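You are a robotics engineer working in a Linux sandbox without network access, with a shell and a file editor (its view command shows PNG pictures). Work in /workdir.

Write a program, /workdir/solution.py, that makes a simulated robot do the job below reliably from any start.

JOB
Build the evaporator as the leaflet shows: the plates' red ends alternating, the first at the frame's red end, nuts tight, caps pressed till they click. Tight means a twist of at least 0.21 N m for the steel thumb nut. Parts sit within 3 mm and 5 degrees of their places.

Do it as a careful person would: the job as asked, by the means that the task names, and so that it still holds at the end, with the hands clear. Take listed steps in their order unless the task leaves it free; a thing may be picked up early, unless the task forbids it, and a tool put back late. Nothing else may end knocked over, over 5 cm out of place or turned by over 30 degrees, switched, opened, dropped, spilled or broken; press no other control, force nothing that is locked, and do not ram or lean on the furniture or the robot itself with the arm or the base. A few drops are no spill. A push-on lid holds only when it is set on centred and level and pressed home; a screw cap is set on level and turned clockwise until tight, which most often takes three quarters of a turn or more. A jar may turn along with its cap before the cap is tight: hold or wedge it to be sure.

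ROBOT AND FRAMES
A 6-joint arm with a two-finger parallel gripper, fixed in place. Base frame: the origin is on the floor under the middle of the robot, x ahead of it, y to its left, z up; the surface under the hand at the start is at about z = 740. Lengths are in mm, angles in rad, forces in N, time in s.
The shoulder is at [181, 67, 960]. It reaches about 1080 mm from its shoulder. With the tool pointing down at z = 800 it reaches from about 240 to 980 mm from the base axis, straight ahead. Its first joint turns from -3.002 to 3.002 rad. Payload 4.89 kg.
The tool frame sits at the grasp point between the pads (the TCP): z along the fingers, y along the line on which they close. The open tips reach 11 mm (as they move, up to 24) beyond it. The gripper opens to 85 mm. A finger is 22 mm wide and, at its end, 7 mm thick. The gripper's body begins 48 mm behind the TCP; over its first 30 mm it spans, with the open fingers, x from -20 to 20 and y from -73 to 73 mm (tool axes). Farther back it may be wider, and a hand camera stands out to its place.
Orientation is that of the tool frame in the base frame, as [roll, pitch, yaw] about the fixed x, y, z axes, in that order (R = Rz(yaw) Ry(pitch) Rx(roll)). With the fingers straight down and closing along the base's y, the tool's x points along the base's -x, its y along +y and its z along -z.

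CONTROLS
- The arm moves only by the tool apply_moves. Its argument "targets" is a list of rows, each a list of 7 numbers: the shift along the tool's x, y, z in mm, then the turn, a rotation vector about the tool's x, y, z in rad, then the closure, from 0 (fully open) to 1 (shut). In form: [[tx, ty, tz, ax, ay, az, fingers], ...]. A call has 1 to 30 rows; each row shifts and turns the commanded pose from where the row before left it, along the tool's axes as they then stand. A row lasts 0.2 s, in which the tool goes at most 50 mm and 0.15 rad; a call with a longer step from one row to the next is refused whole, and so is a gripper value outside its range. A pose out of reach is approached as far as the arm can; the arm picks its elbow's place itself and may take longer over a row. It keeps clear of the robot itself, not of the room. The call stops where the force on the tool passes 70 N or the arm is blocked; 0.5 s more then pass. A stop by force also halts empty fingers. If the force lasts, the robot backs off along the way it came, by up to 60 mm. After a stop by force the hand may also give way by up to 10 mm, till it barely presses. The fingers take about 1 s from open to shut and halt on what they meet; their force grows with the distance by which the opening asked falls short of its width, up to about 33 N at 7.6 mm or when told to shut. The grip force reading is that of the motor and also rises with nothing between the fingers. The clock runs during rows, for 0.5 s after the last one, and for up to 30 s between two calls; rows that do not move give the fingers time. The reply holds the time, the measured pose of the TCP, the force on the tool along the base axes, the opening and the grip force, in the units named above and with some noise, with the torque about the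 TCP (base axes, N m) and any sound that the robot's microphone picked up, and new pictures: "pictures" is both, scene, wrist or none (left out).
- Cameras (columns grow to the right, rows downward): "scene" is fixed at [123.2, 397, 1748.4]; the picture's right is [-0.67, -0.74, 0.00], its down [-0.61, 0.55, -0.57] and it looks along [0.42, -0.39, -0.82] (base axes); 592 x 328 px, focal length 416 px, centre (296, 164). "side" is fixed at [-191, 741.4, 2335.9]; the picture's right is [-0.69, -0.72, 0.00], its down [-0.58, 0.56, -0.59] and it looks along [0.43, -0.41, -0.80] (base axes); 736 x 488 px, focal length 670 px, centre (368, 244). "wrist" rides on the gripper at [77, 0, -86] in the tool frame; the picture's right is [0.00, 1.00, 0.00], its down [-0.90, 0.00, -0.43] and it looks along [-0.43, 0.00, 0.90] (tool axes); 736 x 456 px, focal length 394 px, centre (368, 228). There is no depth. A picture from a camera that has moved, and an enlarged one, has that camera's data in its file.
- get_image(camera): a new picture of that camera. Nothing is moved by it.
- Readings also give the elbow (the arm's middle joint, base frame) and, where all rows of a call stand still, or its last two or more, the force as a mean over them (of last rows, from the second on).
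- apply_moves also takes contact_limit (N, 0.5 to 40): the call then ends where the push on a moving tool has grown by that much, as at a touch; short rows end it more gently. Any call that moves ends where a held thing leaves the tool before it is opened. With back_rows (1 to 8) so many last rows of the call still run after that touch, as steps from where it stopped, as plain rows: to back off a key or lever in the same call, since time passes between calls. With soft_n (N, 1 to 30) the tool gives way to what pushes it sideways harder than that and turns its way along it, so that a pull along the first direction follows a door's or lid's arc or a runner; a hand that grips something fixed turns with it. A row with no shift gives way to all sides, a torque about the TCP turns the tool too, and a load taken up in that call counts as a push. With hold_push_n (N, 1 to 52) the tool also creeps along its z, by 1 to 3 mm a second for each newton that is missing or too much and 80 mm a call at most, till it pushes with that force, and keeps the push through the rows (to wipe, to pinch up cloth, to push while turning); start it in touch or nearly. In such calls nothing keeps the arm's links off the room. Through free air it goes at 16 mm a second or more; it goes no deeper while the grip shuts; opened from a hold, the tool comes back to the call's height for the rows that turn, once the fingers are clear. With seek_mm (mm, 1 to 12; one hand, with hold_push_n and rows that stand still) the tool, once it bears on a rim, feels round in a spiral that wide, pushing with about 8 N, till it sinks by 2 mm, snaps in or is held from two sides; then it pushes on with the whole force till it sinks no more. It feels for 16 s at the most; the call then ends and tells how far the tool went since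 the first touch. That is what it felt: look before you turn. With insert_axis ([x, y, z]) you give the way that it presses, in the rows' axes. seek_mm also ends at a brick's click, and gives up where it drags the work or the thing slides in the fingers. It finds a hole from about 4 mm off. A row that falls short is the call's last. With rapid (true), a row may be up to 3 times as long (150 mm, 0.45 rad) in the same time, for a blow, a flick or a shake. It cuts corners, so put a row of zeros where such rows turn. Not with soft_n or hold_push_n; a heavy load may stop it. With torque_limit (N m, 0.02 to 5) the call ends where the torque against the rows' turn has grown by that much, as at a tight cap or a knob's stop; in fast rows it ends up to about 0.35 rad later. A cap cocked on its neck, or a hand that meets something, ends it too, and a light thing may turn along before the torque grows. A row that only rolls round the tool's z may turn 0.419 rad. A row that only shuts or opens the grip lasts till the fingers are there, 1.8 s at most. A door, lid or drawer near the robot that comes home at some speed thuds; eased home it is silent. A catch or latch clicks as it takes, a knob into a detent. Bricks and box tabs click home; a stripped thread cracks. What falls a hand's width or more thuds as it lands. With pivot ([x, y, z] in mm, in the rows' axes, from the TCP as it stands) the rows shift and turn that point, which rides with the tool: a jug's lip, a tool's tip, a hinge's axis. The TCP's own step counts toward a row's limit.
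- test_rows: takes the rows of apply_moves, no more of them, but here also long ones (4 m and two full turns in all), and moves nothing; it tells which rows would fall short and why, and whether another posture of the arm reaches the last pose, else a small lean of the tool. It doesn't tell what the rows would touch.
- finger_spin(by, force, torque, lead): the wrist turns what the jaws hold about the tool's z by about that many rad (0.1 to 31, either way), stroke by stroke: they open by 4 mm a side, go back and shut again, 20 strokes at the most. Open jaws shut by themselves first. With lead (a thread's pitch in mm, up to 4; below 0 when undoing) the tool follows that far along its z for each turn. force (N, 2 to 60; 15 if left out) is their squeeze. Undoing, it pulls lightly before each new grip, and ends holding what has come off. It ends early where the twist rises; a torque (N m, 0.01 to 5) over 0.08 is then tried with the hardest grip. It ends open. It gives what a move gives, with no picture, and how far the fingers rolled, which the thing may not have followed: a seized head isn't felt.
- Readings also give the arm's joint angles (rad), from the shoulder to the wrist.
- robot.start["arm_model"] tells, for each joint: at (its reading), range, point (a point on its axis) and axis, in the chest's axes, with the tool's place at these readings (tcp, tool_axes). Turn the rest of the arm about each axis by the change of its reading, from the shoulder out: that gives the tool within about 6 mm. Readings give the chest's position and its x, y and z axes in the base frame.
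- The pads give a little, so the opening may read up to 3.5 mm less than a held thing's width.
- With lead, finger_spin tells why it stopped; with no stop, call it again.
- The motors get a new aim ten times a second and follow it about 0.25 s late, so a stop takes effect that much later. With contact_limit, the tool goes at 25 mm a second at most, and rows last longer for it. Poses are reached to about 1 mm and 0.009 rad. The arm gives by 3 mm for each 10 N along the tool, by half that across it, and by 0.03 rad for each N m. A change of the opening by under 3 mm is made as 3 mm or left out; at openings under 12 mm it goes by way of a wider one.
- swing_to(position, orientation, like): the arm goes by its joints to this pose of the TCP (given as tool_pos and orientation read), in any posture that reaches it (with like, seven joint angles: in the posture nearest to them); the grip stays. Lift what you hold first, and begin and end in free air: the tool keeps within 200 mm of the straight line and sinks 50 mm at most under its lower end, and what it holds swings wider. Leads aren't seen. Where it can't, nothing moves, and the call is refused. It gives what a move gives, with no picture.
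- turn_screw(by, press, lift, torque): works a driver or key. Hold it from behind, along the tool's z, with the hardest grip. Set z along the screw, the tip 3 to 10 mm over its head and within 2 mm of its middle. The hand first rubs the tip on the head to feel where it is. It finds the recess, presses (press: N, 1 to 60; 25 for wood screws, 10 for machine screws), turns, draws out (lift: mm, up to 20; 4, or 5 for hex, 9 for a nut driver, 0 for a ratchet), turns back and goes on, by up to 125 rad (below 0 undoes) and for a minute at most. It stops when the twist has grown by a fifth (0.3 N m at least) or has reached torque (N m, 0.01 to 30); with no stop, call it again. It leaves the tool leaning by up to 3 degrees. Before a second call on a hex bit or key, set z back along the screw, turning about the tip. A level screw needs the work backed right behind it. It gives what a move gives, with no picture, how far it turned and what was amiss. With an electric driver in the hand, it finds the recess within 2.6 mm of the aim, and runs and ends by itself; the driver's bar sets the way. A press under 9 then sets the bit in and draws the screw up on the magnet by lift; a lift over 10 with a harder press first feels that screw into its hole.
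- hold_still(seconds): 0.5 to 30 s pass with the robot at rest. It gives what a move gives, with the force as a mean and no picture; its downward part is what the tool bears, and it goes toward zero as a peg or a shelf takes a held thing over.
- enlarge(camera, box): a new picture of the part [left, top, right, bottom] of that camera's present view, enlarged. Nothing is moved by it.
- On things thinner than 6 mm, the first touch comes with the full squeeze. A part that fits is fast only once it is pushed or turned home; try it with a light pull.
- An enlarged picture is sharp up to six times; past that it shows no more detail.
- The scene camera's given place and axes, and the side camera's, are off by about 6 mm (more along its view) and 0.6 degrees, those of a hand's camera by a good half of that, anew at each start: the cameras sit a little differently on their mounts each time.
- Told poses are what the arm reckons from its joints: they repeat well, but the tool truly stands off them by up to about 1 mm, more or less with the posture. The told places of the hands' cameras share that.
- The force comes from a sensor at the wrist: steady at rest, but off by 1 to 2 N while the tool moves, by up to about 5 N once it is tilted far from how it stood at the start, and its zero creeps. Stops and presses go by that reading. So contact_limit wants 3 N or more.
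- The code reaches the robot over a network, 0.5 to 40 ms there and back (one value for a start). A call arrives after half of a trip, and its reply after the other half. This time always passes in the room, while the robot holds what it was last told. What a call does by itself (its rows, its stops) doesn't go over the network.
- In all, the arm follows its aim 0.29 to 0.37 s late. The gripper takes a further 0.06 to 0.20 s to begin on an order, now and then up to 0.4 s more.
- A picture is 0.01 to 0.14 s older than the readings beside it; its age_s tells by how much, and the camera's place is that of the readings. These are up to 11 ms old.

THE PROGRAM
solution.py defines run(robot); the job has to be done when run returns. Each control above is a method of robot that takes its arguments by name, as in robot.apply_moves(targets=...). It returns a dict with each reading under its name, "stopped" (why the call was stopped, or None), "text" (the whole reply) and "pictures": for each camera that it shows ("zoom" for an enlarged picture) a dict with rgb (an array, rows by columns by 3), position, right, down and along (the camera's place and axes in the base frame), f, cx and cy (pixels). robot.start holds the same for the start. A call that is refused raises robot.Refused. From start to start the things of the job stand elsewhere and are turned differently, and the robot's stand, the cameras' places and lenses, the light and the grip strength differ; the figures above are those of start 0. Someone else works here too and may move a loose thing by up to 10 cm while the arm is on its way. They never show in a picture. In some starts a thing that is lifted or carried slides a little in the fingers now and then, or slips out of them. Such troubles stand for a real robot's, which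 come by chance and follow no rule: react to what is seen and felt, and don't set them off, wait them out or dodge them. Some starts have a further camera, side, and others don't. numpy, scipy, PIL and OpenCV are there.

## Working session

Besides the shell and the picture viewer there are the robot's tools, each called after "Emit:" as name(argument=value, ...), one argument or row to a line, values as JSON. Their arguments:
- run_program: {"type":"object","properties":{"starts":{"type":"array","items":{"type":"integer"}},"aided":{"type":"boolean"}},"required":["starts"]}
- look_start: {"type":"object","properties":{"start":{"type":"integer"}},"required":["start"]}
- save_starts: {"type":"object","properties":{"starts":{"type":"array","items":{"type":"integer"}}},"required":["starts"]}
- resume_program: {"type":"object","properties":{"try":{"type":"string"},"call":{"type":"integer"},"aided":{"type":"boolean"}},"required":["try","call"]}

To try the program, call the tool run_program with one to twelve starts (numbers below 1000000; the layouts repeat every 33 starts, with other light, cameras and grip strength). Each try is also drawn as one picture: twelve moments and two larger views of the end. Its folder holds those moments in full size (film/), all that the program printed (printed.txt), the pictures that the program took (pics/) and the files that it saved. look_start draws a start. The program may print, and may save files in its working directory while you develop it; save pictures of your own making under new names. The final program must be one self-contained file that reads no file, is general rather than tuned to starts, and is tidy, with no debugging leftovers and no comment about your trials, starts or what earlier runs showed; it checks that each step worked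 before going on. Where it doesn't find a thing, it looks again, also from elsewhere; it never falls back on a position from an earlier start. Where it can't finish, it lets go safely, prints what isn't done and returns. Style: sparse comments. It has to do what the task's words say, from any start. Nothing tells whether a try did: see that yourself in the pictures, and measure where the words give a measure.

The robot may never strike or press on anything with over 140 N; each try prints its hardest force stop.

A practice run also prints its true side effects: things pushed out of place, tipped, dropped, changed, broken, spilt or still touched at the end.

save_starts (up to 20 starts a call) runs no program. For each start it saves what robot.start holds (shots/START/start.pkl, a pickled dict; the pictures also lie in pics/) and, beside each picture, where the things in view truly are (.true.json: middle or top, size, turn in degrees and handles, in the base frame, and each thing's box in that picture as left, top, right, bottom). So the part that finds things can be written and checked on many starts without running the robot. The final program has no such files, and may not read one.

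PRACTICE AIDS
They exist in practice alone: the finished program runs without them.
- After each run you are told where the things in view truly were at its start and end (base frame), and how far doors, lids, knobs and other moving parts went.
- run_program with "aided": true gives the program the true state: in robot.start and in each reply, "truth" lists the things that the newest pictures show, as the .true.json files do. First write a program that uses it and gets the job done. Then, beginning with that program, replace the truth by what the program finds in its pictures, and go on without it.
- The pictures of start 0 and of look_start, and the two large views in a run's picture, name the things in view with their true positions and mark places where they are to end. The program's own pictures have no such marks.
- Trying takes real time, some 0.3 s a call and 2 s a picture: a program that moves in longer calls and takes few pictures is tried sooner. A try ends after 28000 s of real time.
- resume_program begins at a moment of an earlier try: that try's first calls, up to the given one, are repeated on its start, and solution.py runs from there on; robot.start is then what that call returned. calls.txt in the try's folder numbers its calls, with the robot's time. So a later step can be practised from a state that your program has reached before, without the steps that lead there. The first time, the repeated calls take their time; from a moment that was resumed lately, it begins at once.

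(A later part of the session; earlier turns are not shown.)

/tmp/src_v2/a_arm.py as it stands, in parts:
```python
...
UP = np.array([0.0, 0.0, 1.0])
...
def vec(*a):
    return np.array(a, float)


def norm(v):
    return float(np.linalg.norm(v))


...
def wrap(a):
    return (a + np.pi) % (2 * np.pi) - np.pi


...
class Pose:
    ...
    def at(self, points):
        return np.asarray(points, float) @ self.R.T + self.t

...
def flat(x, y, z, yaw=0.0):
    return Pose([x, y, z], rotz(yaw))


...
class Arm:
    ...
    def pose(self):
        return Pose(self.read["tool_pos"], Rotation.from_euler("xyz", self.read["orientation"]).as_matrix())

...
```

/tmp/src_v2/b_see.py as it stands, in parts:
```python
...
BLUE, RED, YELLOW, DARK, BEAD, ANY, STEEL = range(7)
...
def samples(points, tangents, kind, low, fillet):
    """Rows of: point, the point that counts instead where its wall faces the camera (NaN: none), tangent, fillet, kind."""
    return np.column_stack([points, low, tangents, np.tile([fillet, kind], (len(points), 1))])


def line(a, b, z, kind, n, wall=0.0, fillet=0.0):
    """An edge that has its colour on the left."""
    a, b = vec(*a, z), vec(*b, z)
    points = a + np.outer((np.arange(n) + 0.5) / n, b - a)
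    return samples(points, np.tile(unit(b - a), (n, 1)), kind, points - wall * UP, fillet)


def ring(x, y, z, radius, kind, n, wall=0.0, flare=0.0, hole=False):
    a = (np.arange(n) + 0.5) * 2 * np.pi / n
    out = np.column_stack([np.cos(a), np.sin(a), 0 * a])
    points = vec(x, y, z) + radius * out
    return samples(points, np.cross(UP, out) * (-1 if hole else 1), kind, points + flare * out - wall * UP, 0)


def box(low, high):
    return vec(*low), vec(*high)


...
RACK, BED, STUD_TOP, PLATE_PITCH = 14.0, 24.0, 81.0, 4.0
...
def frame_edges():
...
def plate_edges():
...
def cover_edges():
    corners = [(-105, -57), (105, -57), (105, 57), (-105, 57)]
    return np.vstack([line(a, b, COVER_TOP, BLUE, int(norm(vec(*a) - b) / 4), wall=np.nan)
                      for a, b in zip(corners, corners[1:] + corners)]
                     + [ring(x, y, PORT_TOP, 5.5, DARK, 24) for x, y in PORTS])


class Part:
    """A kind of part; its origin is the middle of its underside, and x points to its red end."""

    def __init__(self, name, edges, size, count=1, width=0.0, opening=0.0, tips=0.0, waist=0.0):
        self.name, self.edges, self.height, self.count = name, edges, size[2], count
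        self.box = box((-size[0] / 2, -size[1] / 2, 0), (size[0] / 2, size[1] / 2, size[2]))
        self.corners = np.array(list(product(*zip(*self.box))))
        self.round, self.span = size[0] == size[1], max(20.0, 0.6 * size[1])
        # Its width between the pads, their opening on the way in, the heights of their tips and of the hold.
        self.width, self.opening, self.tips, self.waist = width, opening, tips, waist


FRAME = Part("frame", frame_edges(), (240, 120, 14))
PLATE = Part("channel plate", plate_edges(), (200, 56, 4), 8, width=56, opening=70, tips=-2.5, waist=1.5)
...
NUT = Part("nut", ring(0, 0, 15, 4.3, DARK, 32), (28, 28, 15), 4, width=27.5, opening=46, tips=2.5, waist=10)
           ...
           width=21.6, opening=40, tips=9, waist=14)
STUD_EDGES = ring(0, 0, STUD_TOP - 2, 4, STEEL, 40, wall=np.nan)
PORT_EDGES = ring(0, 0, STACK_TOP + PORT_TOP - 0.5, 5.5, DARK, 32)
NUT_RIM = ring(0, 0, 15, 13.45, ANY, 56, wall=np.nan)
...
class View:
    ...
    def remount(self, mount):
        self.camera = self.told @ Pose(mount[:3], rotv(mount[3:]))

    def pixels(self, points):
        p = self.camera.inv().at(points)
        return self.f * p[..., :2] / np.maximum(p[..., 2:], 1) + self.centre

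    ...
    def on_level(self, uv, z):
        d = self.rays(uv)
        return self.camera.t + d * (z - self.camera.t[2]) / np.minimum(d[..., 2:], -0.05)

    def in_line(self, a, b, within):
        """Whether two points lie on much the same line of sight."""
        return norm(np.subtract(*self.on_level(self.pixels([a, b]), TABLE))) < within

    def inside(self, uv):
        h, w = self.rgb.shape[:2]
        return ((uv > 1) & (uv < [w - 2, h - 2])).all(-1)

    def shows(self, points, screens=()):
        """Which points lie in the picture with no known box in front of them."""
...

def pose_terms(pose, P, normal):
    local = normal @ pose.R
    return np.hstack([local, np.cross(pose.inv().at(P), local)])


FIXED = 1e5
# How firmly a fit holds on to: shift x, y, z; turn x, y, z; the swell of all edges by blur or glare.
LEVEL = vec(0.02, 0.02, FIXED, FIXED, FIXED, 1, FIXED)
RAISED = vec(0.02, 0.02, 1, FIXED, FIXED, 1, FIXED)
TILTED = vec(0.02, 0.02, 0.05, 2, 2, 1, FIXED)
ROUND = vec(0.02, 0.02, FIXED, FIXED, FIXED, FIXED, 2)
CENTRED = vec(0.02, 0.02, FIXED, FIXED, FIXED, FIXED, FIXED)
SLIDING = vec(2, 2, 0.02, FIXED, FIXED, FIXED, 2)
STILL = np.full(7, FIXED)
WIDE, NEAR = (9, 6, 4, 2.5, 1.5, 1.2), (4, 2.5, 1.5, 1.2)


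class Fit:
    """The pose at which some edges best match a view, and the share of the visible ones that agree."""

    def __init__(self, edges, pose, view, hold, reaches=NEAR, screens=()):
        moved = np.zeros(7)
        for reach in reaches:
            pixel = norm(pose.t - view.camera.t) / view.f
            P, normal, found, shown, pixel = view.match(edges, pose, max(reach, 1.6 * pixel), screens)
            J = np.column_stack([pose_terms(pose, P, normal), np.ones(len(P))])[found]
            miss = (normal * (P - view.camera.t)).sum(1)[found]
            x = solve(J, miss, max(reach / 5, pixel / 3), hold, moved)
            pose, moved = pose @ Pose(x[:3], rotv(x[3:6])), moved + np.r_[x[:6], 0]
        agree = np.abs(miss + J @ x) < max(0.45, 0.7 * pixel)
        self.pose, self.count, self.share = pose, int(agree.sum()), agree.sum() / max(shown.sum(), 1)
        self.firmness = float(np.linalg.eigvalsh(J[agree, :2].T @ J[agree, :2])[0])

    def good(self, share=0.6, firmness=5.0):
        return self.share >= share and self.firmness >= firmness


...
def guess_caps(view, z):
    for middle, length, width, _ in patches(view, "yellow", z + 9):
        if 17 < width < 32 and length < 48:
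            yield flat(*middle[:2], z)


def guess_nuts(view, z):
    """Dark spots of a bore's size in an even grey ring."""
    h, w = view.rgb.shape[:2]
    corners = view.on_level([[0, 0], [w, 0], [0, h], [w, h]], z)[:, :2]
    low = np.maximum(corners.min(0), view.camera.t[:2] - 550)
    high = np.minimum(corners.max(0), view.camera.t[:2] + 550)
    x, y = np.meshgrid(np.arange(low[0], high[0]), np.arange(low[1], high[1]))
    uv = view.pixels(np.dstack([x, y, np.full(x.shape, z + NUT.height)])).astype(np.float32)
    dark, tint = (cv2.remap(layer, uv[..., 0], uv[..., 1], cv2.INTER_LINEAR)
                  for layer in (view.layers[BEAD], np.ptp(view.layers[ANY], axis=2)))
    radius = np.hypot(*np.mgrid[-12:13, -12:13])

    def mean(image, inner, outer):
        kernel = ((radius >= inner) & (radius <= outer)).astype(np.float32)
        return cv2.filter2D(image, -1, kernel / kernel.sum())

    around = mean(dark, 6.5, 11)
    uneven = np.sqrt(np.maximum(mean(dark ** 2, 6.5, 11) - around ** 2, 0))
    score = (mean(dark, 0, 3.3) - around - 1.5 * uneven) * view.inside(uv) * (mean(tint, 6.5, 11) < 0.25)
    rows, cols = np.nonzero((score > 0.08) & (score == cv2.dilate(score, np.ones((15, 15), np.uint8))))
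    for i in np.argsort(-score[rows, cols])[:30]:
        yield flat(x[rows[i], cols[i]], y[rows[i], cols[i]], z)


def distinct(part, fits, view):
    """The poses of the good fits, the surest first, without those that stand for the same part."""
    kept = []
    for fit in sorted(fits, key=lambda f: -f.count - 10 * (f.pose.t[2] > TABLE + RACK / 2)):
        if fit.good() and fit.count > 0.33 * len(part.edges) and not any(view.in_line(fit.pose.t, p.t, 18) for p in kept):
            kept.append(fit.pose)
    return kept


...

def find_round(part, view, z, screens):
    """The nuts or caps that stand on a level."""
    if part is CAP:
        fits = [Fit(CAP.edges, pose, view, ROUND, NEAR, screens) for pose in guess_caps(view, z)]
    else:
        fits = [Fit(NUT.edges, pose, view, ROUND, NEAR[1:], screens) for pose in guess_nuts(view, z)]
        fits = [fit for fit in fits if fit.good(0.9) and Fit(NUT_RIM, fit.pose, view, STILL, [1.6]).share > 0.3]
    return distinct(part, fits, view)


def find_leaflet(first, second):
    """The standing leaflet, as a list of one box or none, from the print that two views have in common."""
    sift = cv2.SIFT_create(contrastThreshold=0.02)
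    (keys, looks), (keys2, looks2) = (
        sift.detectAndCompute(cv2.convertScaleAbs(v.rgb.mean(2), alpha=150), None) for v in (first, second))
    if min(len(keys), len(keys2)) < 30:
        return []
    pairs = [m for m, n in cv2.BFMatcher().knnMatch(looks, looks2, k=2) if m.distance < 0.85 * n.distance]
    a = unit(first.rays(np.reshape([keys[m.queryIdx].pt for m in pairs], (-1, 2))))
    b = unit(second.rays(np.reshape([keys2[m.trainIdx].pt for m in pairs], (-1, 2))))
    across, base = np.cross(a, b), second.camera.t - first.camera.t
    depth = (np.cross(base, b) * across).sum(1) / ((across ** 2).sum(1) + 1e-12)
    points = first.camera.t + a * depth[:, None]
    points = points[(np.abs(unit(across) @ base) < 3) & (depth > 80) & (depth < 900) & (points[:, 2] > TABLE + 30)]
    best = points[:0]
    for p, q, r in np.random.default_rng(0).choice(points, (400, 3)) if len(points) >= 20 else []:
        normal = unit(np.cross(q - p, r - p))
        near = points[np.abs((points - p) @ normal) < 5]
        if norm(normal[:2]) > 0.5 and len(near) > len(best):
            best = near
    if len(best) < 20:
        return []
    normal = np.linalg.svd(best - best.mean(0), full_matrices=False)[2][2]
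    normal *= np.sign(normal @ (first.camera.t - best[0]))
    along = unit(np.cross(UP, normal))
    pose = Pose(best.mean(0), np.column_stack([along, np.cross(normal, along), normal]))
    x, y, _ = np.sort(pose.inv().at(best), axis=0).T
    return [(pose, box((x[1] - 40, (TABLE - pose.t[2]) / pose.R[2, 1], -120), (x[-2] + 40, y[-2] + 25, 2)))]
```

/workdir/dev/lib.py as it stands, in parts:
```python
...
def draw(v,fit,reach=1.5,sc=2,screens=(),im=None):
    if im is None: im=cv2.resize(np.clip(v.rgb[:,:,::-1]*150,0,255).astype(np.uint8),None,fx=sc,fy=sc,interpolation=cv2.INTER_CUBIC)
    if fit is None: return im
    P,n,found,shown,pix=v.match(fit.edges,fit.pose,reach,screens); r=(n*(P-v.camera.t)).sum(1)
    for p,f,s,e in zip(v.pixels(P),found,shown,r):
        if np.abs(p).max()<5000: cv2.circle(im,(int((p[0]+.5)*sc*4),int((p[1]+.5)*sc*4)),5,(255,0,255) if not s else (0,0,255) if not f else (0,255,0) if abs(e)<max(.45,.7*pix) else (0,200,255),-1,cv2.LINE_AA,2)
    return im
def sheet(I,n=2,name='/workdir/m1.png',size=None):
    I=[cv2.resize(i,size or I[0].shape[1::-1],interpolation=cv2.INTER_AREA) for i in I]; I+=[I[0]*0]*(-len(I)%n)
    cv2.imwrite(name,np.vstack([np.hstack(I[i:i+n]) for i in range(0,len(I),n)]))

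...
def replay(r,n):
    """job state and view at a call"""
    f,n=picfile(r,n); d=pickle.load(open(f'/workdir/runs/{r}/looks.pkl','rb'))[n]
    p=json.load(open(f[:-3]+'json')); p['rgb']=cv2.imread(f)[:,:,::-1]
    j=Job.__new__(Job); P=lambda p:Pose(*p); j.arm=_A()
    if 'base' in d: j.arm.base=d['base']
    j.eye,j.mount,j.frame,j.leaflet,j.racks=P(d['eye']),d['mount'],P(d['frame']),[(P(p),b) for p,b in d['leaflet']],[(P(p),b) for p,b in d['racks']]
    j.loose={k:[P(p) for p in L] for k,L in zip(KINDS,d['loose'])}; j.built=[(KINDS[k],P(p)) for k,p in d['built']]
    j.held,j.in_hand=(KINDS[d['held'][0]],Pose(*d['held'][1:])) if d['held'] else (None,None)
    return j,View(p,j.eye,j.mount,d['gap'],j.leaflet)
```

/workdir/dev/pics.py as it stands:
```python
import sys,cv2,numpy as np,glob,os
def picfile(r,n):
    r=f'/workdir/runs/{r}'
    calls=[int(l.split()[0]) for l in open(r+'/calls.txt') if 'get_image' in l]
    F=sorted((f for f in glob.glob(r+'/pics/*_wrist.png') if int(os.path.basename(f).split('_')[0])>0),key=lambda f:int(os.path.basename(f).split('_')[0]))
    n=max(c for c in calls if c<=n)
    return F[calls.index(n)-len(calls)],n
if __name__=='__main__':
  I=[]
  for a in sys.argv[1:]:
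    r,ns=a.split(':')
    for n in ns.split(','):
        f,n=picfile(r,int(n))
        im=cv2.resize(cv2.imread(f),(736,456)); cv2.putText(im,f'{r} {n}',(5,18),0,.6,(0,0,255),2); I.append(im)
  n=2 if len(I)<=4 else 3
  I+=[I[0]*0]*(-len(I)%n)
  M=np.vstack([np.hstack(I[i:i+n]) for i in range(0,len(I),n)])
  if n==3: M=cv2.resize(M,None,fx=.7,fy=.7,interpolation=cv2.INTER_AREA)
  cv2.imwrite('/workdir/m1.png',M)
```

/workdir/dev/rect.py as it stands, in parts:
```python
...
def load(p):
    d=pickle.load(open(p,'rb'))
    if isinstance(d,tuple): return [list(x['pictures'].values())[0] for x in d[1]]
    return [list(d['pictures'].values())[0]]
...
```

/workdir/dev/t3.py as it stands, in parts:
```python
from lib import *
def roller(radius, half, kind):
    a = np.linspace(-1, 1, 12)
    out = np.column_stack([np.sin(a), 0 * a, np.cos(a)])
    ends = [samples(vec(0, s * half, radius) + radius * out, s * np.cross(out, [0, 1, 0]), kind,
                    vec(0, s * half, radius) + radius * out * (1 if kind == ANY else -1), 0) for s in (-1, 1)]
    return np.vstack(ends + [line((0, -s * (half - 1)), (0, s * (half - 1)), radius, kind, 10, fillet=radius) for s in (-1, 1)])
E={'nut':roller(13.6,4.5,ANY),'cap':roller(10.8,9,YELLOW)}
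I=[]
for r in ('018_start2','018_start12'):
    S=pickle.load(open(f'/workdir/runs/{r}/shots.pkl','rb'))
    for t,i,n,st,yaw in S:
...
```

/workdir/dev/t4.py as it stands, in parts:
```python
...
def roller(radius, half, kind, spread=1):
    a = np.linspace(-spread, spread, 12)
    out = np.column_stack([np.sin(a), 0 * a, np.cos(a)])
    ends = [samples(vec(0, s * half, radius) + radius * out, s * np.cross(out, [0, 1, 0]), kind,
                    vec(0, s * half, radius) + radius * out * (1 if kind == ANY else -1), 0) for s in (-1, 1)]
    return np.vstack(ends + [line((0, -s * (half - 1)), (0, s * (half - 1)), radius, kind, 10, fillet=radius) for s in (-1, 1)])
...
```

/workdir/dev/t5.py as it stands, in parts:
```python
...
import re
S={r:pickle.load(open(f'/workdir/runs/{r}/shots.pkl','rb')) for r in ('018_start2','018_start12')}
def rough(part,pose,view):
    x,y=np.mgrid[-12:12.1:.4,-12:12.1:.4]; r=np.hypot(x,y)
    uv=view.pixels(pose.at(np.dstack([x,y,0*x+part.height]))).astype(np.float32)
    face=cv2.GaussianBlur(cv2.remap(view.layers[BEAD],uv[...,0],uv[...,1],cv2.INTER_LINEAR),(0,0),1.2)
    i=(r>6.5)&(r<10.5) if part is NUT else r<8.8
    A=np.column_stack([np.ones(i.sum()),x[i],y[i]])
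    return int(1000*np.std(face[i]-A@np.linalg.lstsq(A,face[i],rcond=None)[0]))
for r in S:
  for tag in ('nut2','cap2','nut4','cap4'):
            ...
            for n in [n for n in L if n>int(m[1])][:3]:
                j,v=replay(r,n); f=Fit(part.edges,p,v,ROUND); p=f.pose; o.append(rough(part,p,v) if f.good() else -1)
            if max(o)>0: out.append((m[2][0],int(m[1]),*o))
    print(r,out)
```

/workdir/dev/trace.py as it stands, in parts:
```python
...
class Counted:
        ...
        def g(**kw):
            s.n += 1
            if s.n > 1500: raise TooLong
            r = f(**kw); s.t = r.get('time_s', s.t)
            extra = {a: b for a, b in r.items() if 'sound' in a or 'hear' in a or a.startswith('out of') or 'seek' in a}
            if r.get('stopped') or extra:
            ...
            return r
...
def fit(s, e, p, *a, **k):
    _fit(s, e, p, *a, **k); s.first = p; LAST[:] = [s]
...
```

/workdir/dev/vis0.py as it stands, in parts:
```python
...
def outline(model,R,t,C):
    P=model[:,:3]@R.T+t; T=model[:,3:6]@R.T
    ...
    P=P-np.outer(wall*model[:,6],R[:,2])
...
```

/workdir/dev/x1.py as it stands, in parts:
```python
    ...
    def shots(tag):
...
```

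View /workdir/m1.png

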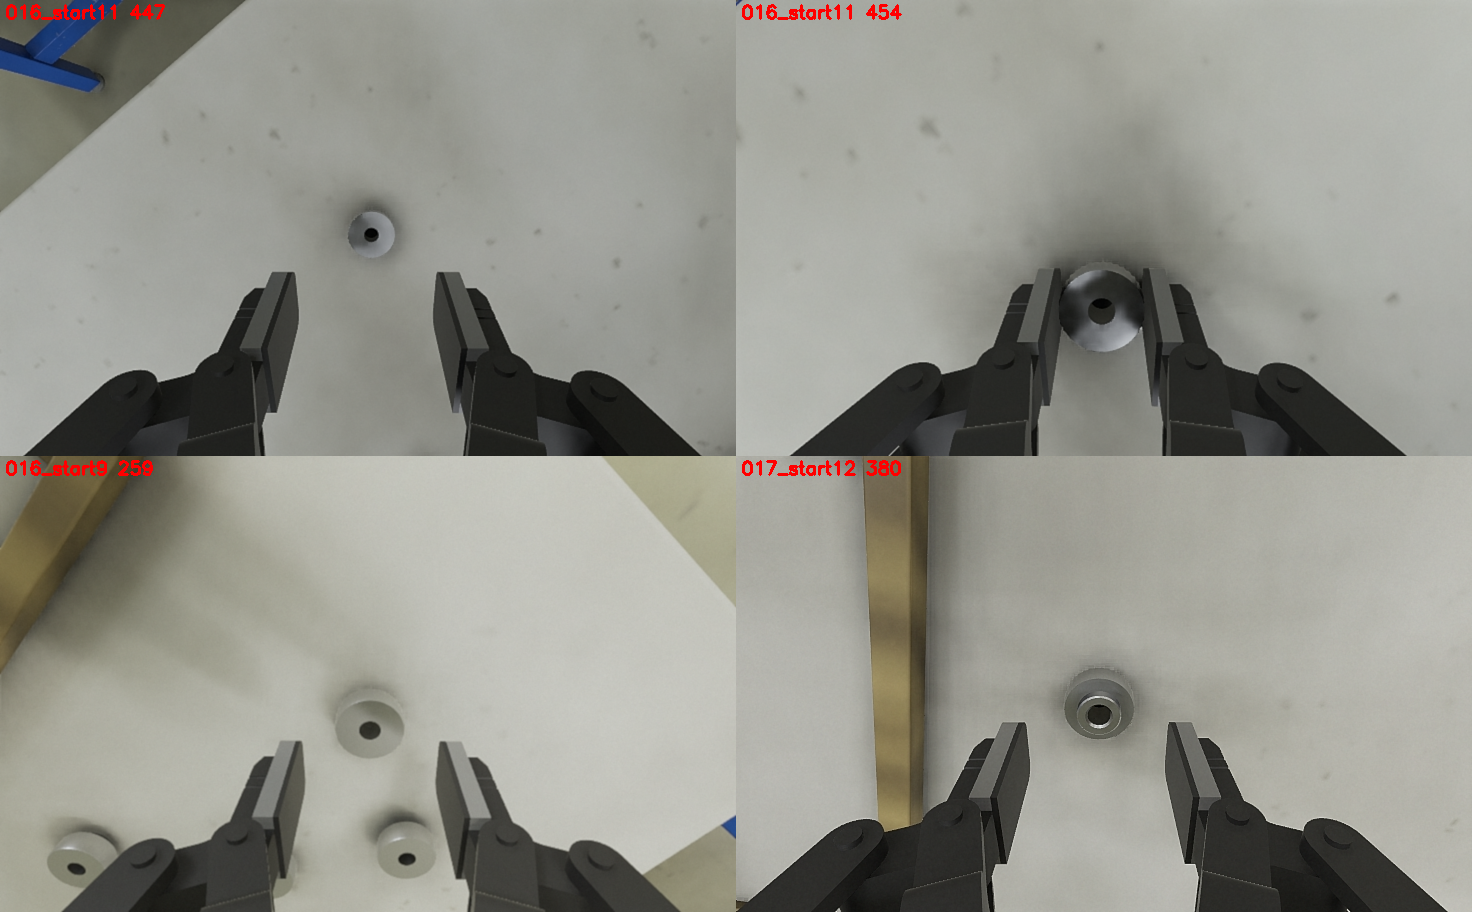

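```bash
cd /workdir && python - <<'E'
import re
s=open('dev/t5.py').read()
a=s.index('def rough'); b=s.index('for r in S:')
s=s[:a]+'''def rough(part,pose,view):
    radius = 8.5 if part is NUT else 7.0
    a, r = np.meshgrid(np.arange(0, 6.28, 0.35 / radius), radius + 0.35 * np.arange(-6, 7))
    uv=view.pixels(pose.at(np.dstack([r*np.cos(a),r*np.sin(a),0*a+part.height]))).astype(np.float32)
    face=cv2.GaussianBlur(cv2.remap(view.layers[BEAD],uv[...,0],uv[...,1],cv2.INTER_LINEAR),(0,0),0.8)
    across,along=(np.abs(g[2:-2]).max(0) for g in np.gradient(face))
    return int(1000*np.mean(across-1.5*along))
'''+s[b:]
s=s.replace("else -1)","else -99)").replace("if max(o)>0","if max(o)>-99")
open('dev/t5.py','w').write(s)
E
python dev/t5.py
```

```text
nut2 [46, 36, 46, 25, 19, 18, 22, 38]
cap2 [88, 82, 102, 78, 78, 93, 56, 69]
nut4 [-1, 0, -1, 0, 0, 0, 0, -2]
cap4 [1, 0, 0, 6, 3, 3, 8, -1]
cap2 [94, 103, 88, 80, 79, 73, 69, 81]
cap4 [0, -1, -1, 0, 0, 0, 1, 0]
016_start1 [('n', 258, -3, -1, 0), ('n', 324, -4, 0, 0), ('n', 385, 0, -2, 0), ('n', 448, -1, -1, -1)]
016_start11 [('n', 236, -1, -2, -2), ('n', 307, -1, -1, -2), ('n', 377, 0, -1, 0), ('n', 445, -2, 0, -5)]
016_start12 [('n', 264, -3, 0, -3), ('n', 328, -1, -1, -2), ('n', 391, -1, -1, -1), ('n', 477, -2, 0, -2)]
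016_start16 [('n', 284, 0, -1, -1), ('n', 350, 0, 0, -1), ('n', 352, -1, -1, -1), ('n', 415, 0, -1, -1), ('n', 485, -1, -1, -1)]
016_start2 [('n', 223, -1, -1, -2), ('n', 288, 0, -1, -2), ('n', 352, -1, -1, -2), ('n', 556, 0, 0, -1)]
016_start3 [('n', 259, -3, -1, -1), ('n', 326, -1, -1, -2), ('n', 385, -1, -2, -2), ('n', 449, -1, -2, -2)]
016_start4 [('n', 230, -1, -2, -3), ('n', 302, -1, -2, -2), ('n', 371, -1, -2, -1), ('n', 441, -1, -1, -1)]
016_start9 [('n', 254, -1, -1, -2), ('n', 328, -1, -2, -3), ('n', 394, -1, -2, -3), ('n', 453, -1, -3, -3)]
017_start12 [('n', 222, -3, 0, -3), ('n', 290, 0, -2, -2), ('n', 307, -2, -1, -1), ('n', 372, 55, 86, 83), ('n', 438, -2, 0, -2)]
017_start16 [('n', 227, -1, -1, 0), ('n', 296, 0, -2, -1), ('n', 361, 0, -1, 0), ('n', 429, -1, -1, -1), ('c', 736, 0, -1, -2), ('c', 759, 0, -1, -2)]
017_start2 [('n', 225, 0, -99, -99), ('n', 235, -1, -1, -1), ('n', 303, 0, -3, -2), ('n', 367, 0, -1, -2), ('n', 434, -1, 0, -1), ('c', 705, 0, -1, -1), ('c', 727, 0, -1, 0), ('c', 751, 0, -1, -1), ('c', 776, 0, 0, 0)]
017_start4 [('n', 215, -2, -2, -3), ('n', 283, -1, -2, -2), ('n', 350, -1, -1, -2), ('n', 416, -1, -2, -2), ('c', 702, -1, -1, -3), ('c', 724, 0, -2, -4), ('c', 747, 0, -1, -3), ('c', 768, 0, -1, -4)]
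```

```bash
cd /workdir && python - <<'E'
s=open('src/b_see.py').read()
def rep(a,b):
    global s
    assert s.count(a)==1,(s.count(a),a); s=s.replace(a,b)
rep('''def box(low, high):''','''def roller(radius, half, kind):
    """The edges of a cylinder that lies along y; of a coloured one, only the outline."""
    a = np.linspace(-1, 1, 12)
    axis, out = radius * UP, np.column_stack([np.sin(a), 0 * a, np.cos(a)])
    ends = [samples(axis + [0, s * half, 0] + radius * out, np.cross(out, [0, s, 0]), kind,
                    axis + [0, s * half, 0] + radius * out * (1 if kind == ANY else -1), 0) for s in (-1, 1)]
    return np.vstack(ends + [line((0, s - s * half), (0, s * half - s), radius, kind, 10, fillet=radius) for s in (-1, 1)])


def box(low, high):''')
rep('''class Part:
    """A kind of part; its origin is the middle of its underside, and x points to its red end."""

    def __init__(self, name, edges, size, count=1, width=0.0, opening=0.0, tips=0.0, waist=0.0):
        self.name, self.edges, self.height, self.count = name, edges, size[2], count
''','''FIXED = 1e5
# How firmly a fit holds on to: shift x, y, z; turn x, y, z; the swell of all edges by blur or glare.
LEVEL = vec(0.02, 0.02, FIXED, FIXED, FIXED, 1, FIXED)
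RAISED = vec(0.02, 0.02, 1, FIXED, FIXED, 1, FIXED)
TILTED = vec(0.02, 0.02, 0.05, 2, 2, 1, FIXED)
ROUND = vec(0.02, 0.02, FIXED, FIXED, FIXED, FIXED, 2)
CENTRED = vec(0.02, 0.02, FIXED, FIXED, FIXED, FIXED, FIXED)
SLIDING = vec(2, 2, 0.02, FIXED, FIXED, FIXED, 2)
STILL = np.full(7, FIXED)
WIDE, NEAR = (9, 6, 4, 2.5, 1.5, 1.2), (4, 2.5, 1.5, 1.2)


class Part:
    """A kind of part; its origin is the middle of its underside, and x points to its red end."""

    def __init__(self, name, edges, size, hold, count=1, width=0.0, opening=0.0, tips=0.0, waist=0.0):
        self.name, self.edges, self.height, self.hold, self.count = name, edges, size[2], hold, count
''')
a=s.index('FIXED = 1e5',s.index('def pose_terms')); b=s.index('class Fit:'); s=s[:a]+s[b:]
a=s.index('FRAME = Part('); b=s.index('STUD_EDGES')
s=s[:a]+'''FRAME = Part("frame", frame_edges(), (240, 120, 14), TILTED)
PLATE = Part("channel plate", plate_edges(), (200, 56, 4), TILTED, 8, width=56, opening=70, tips=-2.5, waist=1.5)
COVER = Part("pressure plate", cover_edges(), (210, 114, 6), TILTED, width=12, opening=34, tips=8.5, waist=15)
NUT = Part("nut", ring(0, 0, 15, 4.3, DARK, 32), (28, 28, 15), ROUND, 4, width=27.5, opening=46, tips=2.5, waist=10)
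CAP = Part("cap", ring(0, 0, 17.5, 10.85, YELLOW, 48, wall=17, flare=0.4), (22, 22, 18), ROUND, 4,
           width=21.6, opening=40, tips=9, waist=14)
LYING = {NUT: Part("lying nut", roller(13.6, 5, ANY), (28, 20, 28), LEVEL, width=15, opening=36, tips=6, waist=14),
         CAP: Part("lying cap", roller(10.6, 8.8, YELLOW), (22, 18, 22), LEVEL, width=18, opening=36, tips=4, waist=11)}
'''+s[b:]
a=s.index('def guess_nuts'); b=s.index('def distinct')
s=s[:a]+'''def guess_nuts(view, z, fallen):
    """Dark spots of a bore's size in an even grey ring; for fallen nuts, grey patches that glint and stand alone."""
    h, w = view.rgb.shape[:2]
    corners = view.on_level([[0, 0], [w, 0], [0, h], [w, h]], z)[:, :2]
    low = np.maximum(corners.min(0), view.camera.t[:2] - 550)
    high = np.minimum(corners.max(0), view.camera.t[:2] + 550)
    x, y = np.meshgrid(np.arange(low[0], high[0]), np.arange(low[1], high[1]))
    uv = view.pixels(np.dstack([x, y, np.full(x.shape, z + NUT.height)])).astype(np.float32)
    dark, tint = (cv2.remap(layer, uv[..., 0], uv[..., 1], cv2.INTER_LINEAR)
                  for layer in (view.layers[BEAD], np.ptp(view.layers[ANY], axis=2)))
    radius = np.hypot(*np.mgrid[-24:25, -24:25])

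    def mean(image, inner, outer):
        kernel = ((radius >= inner) & (radius <= outer)).astype(np.float32)
        return cv2.filter2D(image, -1, kernel / kernel.sum())

    if fallen:
        detail = np.abs(mean(dark, 0, 1) - mean(dark, 0, 4)).clip(0, 0.1)
        score = 4 * (cv2.GaussianBlur(detail, (0, 0), 6) - mean(detail, 19, 24))
    else:
        around = mean(dark, 6.5, 11)
        score = mean(dark, 0, 3.3) - around - 1.5 * np.sqrt(np.maximum(mean(dark ** 2, 6.5, 11) - around ** 2, 0))
    score *= view.inside(uv) * (mean(tint, 6.5, 11) < 0.25)
    rows, cols = np.nonzero((score > 0.08 - 0.03 * fallen) & (score == cv2.dilate(score, np.ones((15, 15), np.uint8))))
    for i in np.argsort(-score[rows, cols])[:30]:
        yield flat(x[rows[i], cols[i]], y[rows[i], cols[i]], z)


'''+s[b:]
a=s.index('def find_round'); b=s.index('def find_leaflet')
s=s[:a]+'''def find_round(part, view, z, screens, fallen):
    """The nuts or caps that stand on a level, either way up, and those that lie on their side."""
    guesses = list(guess_caps(view, z) if part is CAP else guess_nuts(view, z, False))
    strays = [] if not fallen else guesses if part is CAP else list(guess_nuts(view, z, True))
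    strays = [pose for pose in strays if view.shows(pose.t + 10 * UP, screens)[0]]
    if part is CAP:
        fits = [Fit(CAP.edges, pose, view, ROUND, NEAR, screens) for pose in guesses]
    else:
        fits = [Fit(NUT.edges, pose, view, ROUND, NEAR[1:], screens) for pose in guesses + strays]
        fits = [fit for fit in fits if fit.good(0.9) and Fit(NUT_RIM, fit.pose, view, STILL, [1.6]).share > 0.3]
    standing = distinct(part, fits, view)
    fits = [Fit(LYING[part].edges, pose @ flat(0, 0, 0, turn), view, LEVEL, WIDE[1:], screens)
            for pose in strays if not any(view.in_line(pose.t, other.t, 18) for other in standing)
            for turn in np.arange(8) * np.pi / 8]
    return standing, distinct(LYING[part], fits, view)


def upside_down(part, pose, view):
    """Whether the top of a nut or cap shows a sharp ring: the nut's boss or the cap's mouth."""
    radius = 8.5 if part is NUT else 7.0
    a, r = np.meshgrid(np.arange(0, 6.28, 0.35 / radius), radius + 0.35 * np.arange(-6, 7))
    uv = view.pixels(pose.at(np.dstack([r * np.cos(a), r * np.sin(a), 0 * a + part.height]))).astype(np.float32)
    face = cv2.GaussianBlur(cv2.remap(view.layers[BEAD], uv[..., 0], uv[..., 1], cv2.INTER_LINEAR), (0, 0), 0.8)
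    across, along = (np.abs(slope[2:-2]).max(0) for slope in np.gradient(face))
    return np.mean(across - 1.5 * along) > 0.012


'''+s[b:]
open('src/b_see.py','w').write(s)
E
cat > dev/t6.py <<'E'
from lib import *
S={r:pickle.load(open(f'/workdir/runs/{r}/shots.pkl','rb')) for r in ('018_start2','018_start12')}
I=[]
for r in S:
  for tag in ('nut1','nut2','nut4','cap1','cap2','cap4'):
    part=NUT if tag[:3]=='nut' else CAP; o=[]
    for t,i,n,st,yaw in S[r]:
      if t==tag:
        j,v=replay(r,n); t0=time.time()
        screens=[(j.frame, box((-122, -62, 0), (122, 62, STUD_TOP + 10)))]+[(pose, box(PLATE.box[0] - [3, 3, RACK], PLATE.box[1] + 3)) for pose in j.loose[PLATE]]
        a,b=find_round(part,v,740,screens,True); dt=time.time()-t0
        x=''.join(['S' for p in a if norm(p.t-st)<25]+['L%.0f'%np.degrees(wrap(2*(p.yaw-yaw-np.pi/2))/2) for p in b if norm(p.t-st)<25])
        fp=[(k,p) for k,L in (('s',a),('l',b)) for p in L if norm(p.t-st)>25 and all(norm(p.t-q.t)>12 for q in j.loose[part])]
        o.append('%s/%s %.1fs'%(x,''.join(k for k,_ in fp),dt))
        for k,p in fp:
            im=draw(v,None,sc=1); u=v.pixels(p.t+10*UP); c=cv2.resize(cv2.getRectSubPix(im,(80,80),(float(u[0]),float(u[1]))),(160,160)); cv2.putText(c,f'{k} {n}',(2,12),0,.4,(0,0,255),1); I.append(c)
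    print(tag,o)
if I: sheet(I,8)
E
python dev/t6.py
```

```text
nut1 ['L0/ 0.3s', '/ 0.4s', 'L-0/ 0.3s', 'L1/ 0.5s', 'L-2/ 0.6s', 'L-2/ 0.7s', 'L-1/ 0.5s', 'L-1/ 0.6s']
nut2 ['/ 0.4s', '/ 0.5s', '/ 0.3s', '/ 0.5s', 'S/ 0.5s', 'L81/ 0.7s', 'L-77/ 0.4s', '/ 0.6s']
nut4 ['S/ 0.3s', 'S/ 0.4s', 'S/ 0.3s', 'S/ 0.4s', '/ 0.5s', 'S/ 0.6s', 'S/ 0.5s', 'S/ 0.5s']
cap1 ['L-0/ 0.1s', 'L-1/ 0.1s', 'L0/ 0.1s', 'L-1/ 0.1s', 'L-1/ 0.1s', 'L-0/ 0.1s', 'L-2/ 0.1s', 'L-1/ 0.1s']
cap2 ['S/ 0.0s', 'S/ 0.0s', 'S/ 0.0s', 'S/ 0.0s', 'S/ 0.0s', 'S/ 0.0s', 'S/ 0.0s', 'S/ 0.0s']
cap4 ['S/ 0.0s', 'S/ 0.0s', 'S/ 0.0s', 'S/ 0.0s', 'S/ 0.0s', 'S/ 0.0s', 'S/ 0.0s', 'S/ 0.0s']
nut1 ['S/ 0.3s', 'S/ 0.3s', 'S/ 0.2s', '/ 0.5s', 'S/ 0.5s', 'S/ 0.6s', 'S/ 0.4s', 'S/ 0.6s']
nut2 ['/ 0.3s', 'S/ 0.4s', '/s 0.3s', '/s 0.5s', 'S/ 0.5s', '/s 0.7s', 'S/ 0.4s', '/s 0.6s']
nut4 ['/s 0.3s', '/s 0.3s', '/s 0.3s', '/s 0.5s', '/s 0.5s', '/s 0.7s', '/s 0.4s', '/s 0.5s']
cap1 ['L-1/ 0.1s', 'L0/ 0.1s', 'L0/ 0.1s', 'L-1/ 0.1s', 'L-0/ 0.1s', 'L0/ 0.1s', 'L1/ 0.1s', 'L-1/ 0.1s']
cap2 ['S/ 0.0s', 'S/ 0.0s', 'S/ 0.0s', 'S/ 0.0s', 'S/ 0.0s', 'S/ 0.0s', 'S/ 0.0s', 'S/ 0.0s']
cap4 ['S/ 0.0s', 'S/ 0.0s', 'S/ 0.0s', 'S/ 0.0s', 'S/ 0.0s', 'S/ 0.0s', 'S/ 0.0s', 'S/ 0.0s']
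```

```bash
cd /workdir && cat > dev/t7.py <<'E'
from lib import *
S={r:pickle.load(open(f'/workdir/runs/{r}/shots.pkl','rb')) for r in ('018_start2',)}
for r in S:
    for t,i,n,st,yaw in S[r]:
      if t in('nut1','nut2'):
        j,v=replay(r,n)
        G=list(guess_nuts(v,740,True)); g=[p for p in G if norm(p.t-st)<20]; g0=[p for p in guess_nuts(v,740,False) if norm(p.t-st)<20]
        o=[]
        for p in g:
            f=Fit(NUT.edges,p,v,ROUND,NEAR); o.append((p.t[:2]-st[:2],round(f.share,2),round(Fit(NUT_RIM,f.pose,v,STILL,[1.6]).share,2),upside_down(NUT,f.pose,v)))
        print(t,i,len(G),len(g0),o)
E
python dev/t7.py
```

```text
nut1 0 30 0 [(array([ 0.86, -2.05]), 0.25, 0.0, False)]
nut1 1 30 0 [(array([-0.23, -1.85]), 0.19, 0.09, False)]
nut1 2 30 1 [(array([ 0.63, -1.65]), 0.09, 0.0, False)]
nut1 3 30 0 [(array([ 0.53, -1.67]), 0.31, 0.14, False)]
nut1 4 30 1 [(array([ 0.32, -1.15]), 0.19, 0.1, False)]
nut1 5 30 1 [(array([-1.21, -1.12]), 0.31, 0.0, False)]
nut1 6 30 0 [(array([ 0.26, -2.31]), 0.0, 0.1, False)]
nut1 7 30 1 [(array([ 0.91, -1.44]), 0.28, 0.06, False)]
nut2 0 30 1 [(array([-3.  ,  0.13]), 0.97, 0.03, True)]
nut2 1 30 1 [(array([-2.51, -2.1 ]), 1.0, 0.12, True)]
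nut2 2 30 1 [(array([-1.03,  0.92]), 1.0, 0.03, True)]
nut2 3 30 1 [(array([-1.57,  0.04]), 1.0, 0.2, True)]
nut2 4 30 1 [(array([-1.32, -1.2 ]), 1.0, 0.5, True)]
nut2 5 30 1 [(array([0.64, 0.56]), 1.0, 0.2, True)]
nut2 6 30 1 [(array([-1.52,  1.7 ]), 0.97, 0.21, True)]
nut2 7 30 1 [(array([1.45, 1.61]), 1.0, 0.0, True)]
```

```bash
cd /workdir && python - <<'E'
s=open('src/b_see.py').read()
def rep(a,b):
    global s
    assert s.count(a)==1,(s.count(a),a); s=s.replace(a,b)
a=s.index('def find_round'); b=s.index('def upside_down')
s=s[:a]+s[b:]
rep('def find_leaflet','''def find_round(part, view, z, screens):
    """The nuts or caps that stand on a level, either way up."""
    if part is CAP:
        fits = [Fit(CAP.edges, pose, view, ROUND, NEAR, screens) for pose in guess_caps(view, z)]
    else:
        fits = [Fit(NUT.edges, pose, view, ROUND, NEAR[1:], screens) for pose in guess_nuts(view, z, screens)]
        fits = [fit for fit in fits if fit.good(0.9) and (
            Fit(NUT_RIM, fit.pose, view, STILL, [1.6]).share > 0.3 or upside_down(NUT, fit.pose, view))]
    return distinct(part, fits, view)


def find_lying(part, view, z, screens, standing):
    guesses = guess_caps(view, z) if part is CAP else guess_nuts(view, z, screens, True)
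    fits = [Fit(LYING[part].edges, pose @ flat(0, 0, 0, turn) @ Pose([0, 2, 0]), view, LEVEL, WIDE[1:], screens)
            for pose in guesses if not any(view.in_line(pose.t, other.t, 18) for other in standing)
            for turn in np.arange(14) * np.pi / 7]
    return distinct(LYING[part], fits, view)


def find_leaflet''')
rep('def guess_nuts(view, z, fallen):','def guess_nuts(view, z, screens, lying=False):')
rep('for fallen nuts, grey','for lying nuts, grey')
rep('    if fallen:\n','    if lying:\n')
rep('''        score = 4 * (cv2.GaussianBlur(detail, (0, 0), 6) - mean(detail, 19, 24))''','''        score = 6 * (cv2.GaussianBlur(detail, (0, 0), 6) - mean(detail, 19, 24))''')
rep('''(score > 0.08 - 0.03 * fallen)''','''(score > 0.08)''')
rep('''    for i in np.argsort(-score[rows, cols])[:30]:
        yield flat(x[rows[i], cols[i]], y[rows[i], cols[i]], z)
''','''    poses = [flat(x[rows[i], cols[i]], y[rows[i], cols[i]], z) for i in np.argsort(-score[rows, cols])]
    return [pose for pose in poses if view.shows(pose.t + NUT.height * UP, screens)[0]][:12 if lying else 30]
''')
open('src/b_see.py','w').write(s)
s=open('dev/t6.py').read()
rep("a,b=find_round(part,v,740,screens,True)","a=find_round(part,v,740,screens); b=find_lying(part,v,740,screens,a)")
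open('dev/t6.py','w').write(s)
E
python dev/t6.py; cat > dev/t8.py <<'E'
from lib import *
# false lying/standing finds over many recorded views
I=[]; tot=0
for r in sorted(os.listdir('/workdir/runs')):
    if r[:3] not in('016','017','018'): continue
    D=pickle.load(open(f'/workdir/runs/{r}/looks.pkl','rb')); L=sorted(D)
    ref=next(n for n in L if D[n]['held'])
    j0,_=replay(r,ref)
    k=0
    for n in L[:9]+[n for n in L if 200<n<800 and not D[n]['held']][::4]:
        j,v=replay(r,n)
        if n<ref: j=j0; v.remount(j.mount); v.screens+=j.leaflet
        screens=[(j.frame, box((-122, -62, 0), (122, 62, STUD_TOP + 10)))]+[(pose, box(p.box[0] - [3, 3, RACK], p.box[1] + [3, 3, 28 if p is COVER else 3])) for p in (PLATE, COVER) for pose in j.loose[p]]
        if n<ref: continue
        tot+=1
        for part in (NUT,CAP):
            a=find_round(part,v,740,screens); b=find_lying(part,v,740,screens,a)
            for kk,p in [('l',p) for p in b]+[('s',p) for p in a if all(norm(p.t-q.t)>12 for q in j0.loose[part])]:
                im=draw(v,None,sc=1); u=v.pixels(p.t+10*UP); c=cv2.resize(cv2.getRectSubPix(im,(80,80),(float(u[0]),float(u[1]))),(140,140)); cv2.putText(c,f'{kk}{part.name[0]} {r[1:3]}/{r[9:]} {n}',(2,12),0,.4,(0,0,255),1); I.append(c)
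print(tot,len(I))
if I: sheet(I[:80],10)
E
time python dev/t8.py
```

```text
nut1 ['L0/ 1.0s', 'L-0/ 1.2s', 'L-0/ 1.3s', 'L1/ 1.4s', 'L-2/ 1.4s', 'L-2/ 1.4s', 'L-1/ 1.4s', 'L-1/ 1.4s']
nut2 ['S/ 1.2s', 'S/ 1.2s', 'S/ 1.3s', 'S/ 1.3s', 'S/ 1.3s', 'S/ 1.4s', 'S/l 1.3s', 'S/ 1.2s']
nut4 ['S/ 1.3s', 'S/ 1.2s', 'S/ 1.3s', 'S/ 1.3s', '/ 1.4s', 'S/ 1.3s', 'S/l 1.3s', 'S/ 1.2s']
cap1 ['L-0/ 0.1s', 'L-1/ 0.1s', 'L0/ 0.1s', 'L-1/ 0.3s', 'L-1/ 0.1s', 'L-0/ 0.1s', 'L-2/ 0.1s', 'L-1/ 0.1s']
cap2 ['S/ 0.0s', 'S/ 0.0s', 'S/ 0.0s', 'S/ 0.1s', 'S/ 0.0s', 'S/ 0.0s', 'S/ 0.0s', 'S/ 0.0s']
cap4 ['S/ 0.0s', 'S/ 0.0s', 'S/ 0.0s', 'S/ 0.1s', 'S/ 0.0s', 'S/ 0.0s', 'S/ 0.0s', 'S/ 0.0s']
nut1 ['S/ll 1.1s', 'S/ 1.2s', 'S/ 1.1s', '/ 1.4s', 'S/ 1.3s', 'S/ 1.3s', 'S/ll 1.3s', 'S/ 1.1s']
nut2 ['/ 1.2s', 'S/ 1.1s', '/s 1.1s', '/sl 1.2s', 'S/l 1.2s', '/s 1.2s', 'S/l 1.3s', '/sl 1.1s']
nut4 ['/sll 1.1s', '/s 1.2s', '/sl 1.3s', '/s 1.5s', '/sl 1.4s', '/s 1.5s', '/sl 1.5s', '/s 1.4s']
cap1 ['L-1/ 0.1s', 'L0/ 0.1s', 'L0/ 0.1s', 'L-1/ 0.2s', 'L-0/ 0.1s', 'L-0/ 0.1s', 'L1/ 0.1s', 'L0/ 0.1s']
cap2 ['S/ 0.0s', 'S/ 0.0s', 'S/ 0.0s', 'S/ 0.1s', 'S/ 0.0s', 'S/ 0.0s', 'S/ 0.0s', 'S/ 0.0s']
cap4 ['S/ 0.0s', 'S/ 0.0s', 'S/ 0.0s', 'S/ 0.1s', 'S/ 0.0s', 'S/ 0.0s', 'S/ 0.0s', 'S/ 0.0s']
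332 46
real	6m52.831s
user	6m49.292s
sys	0m2.071s
```

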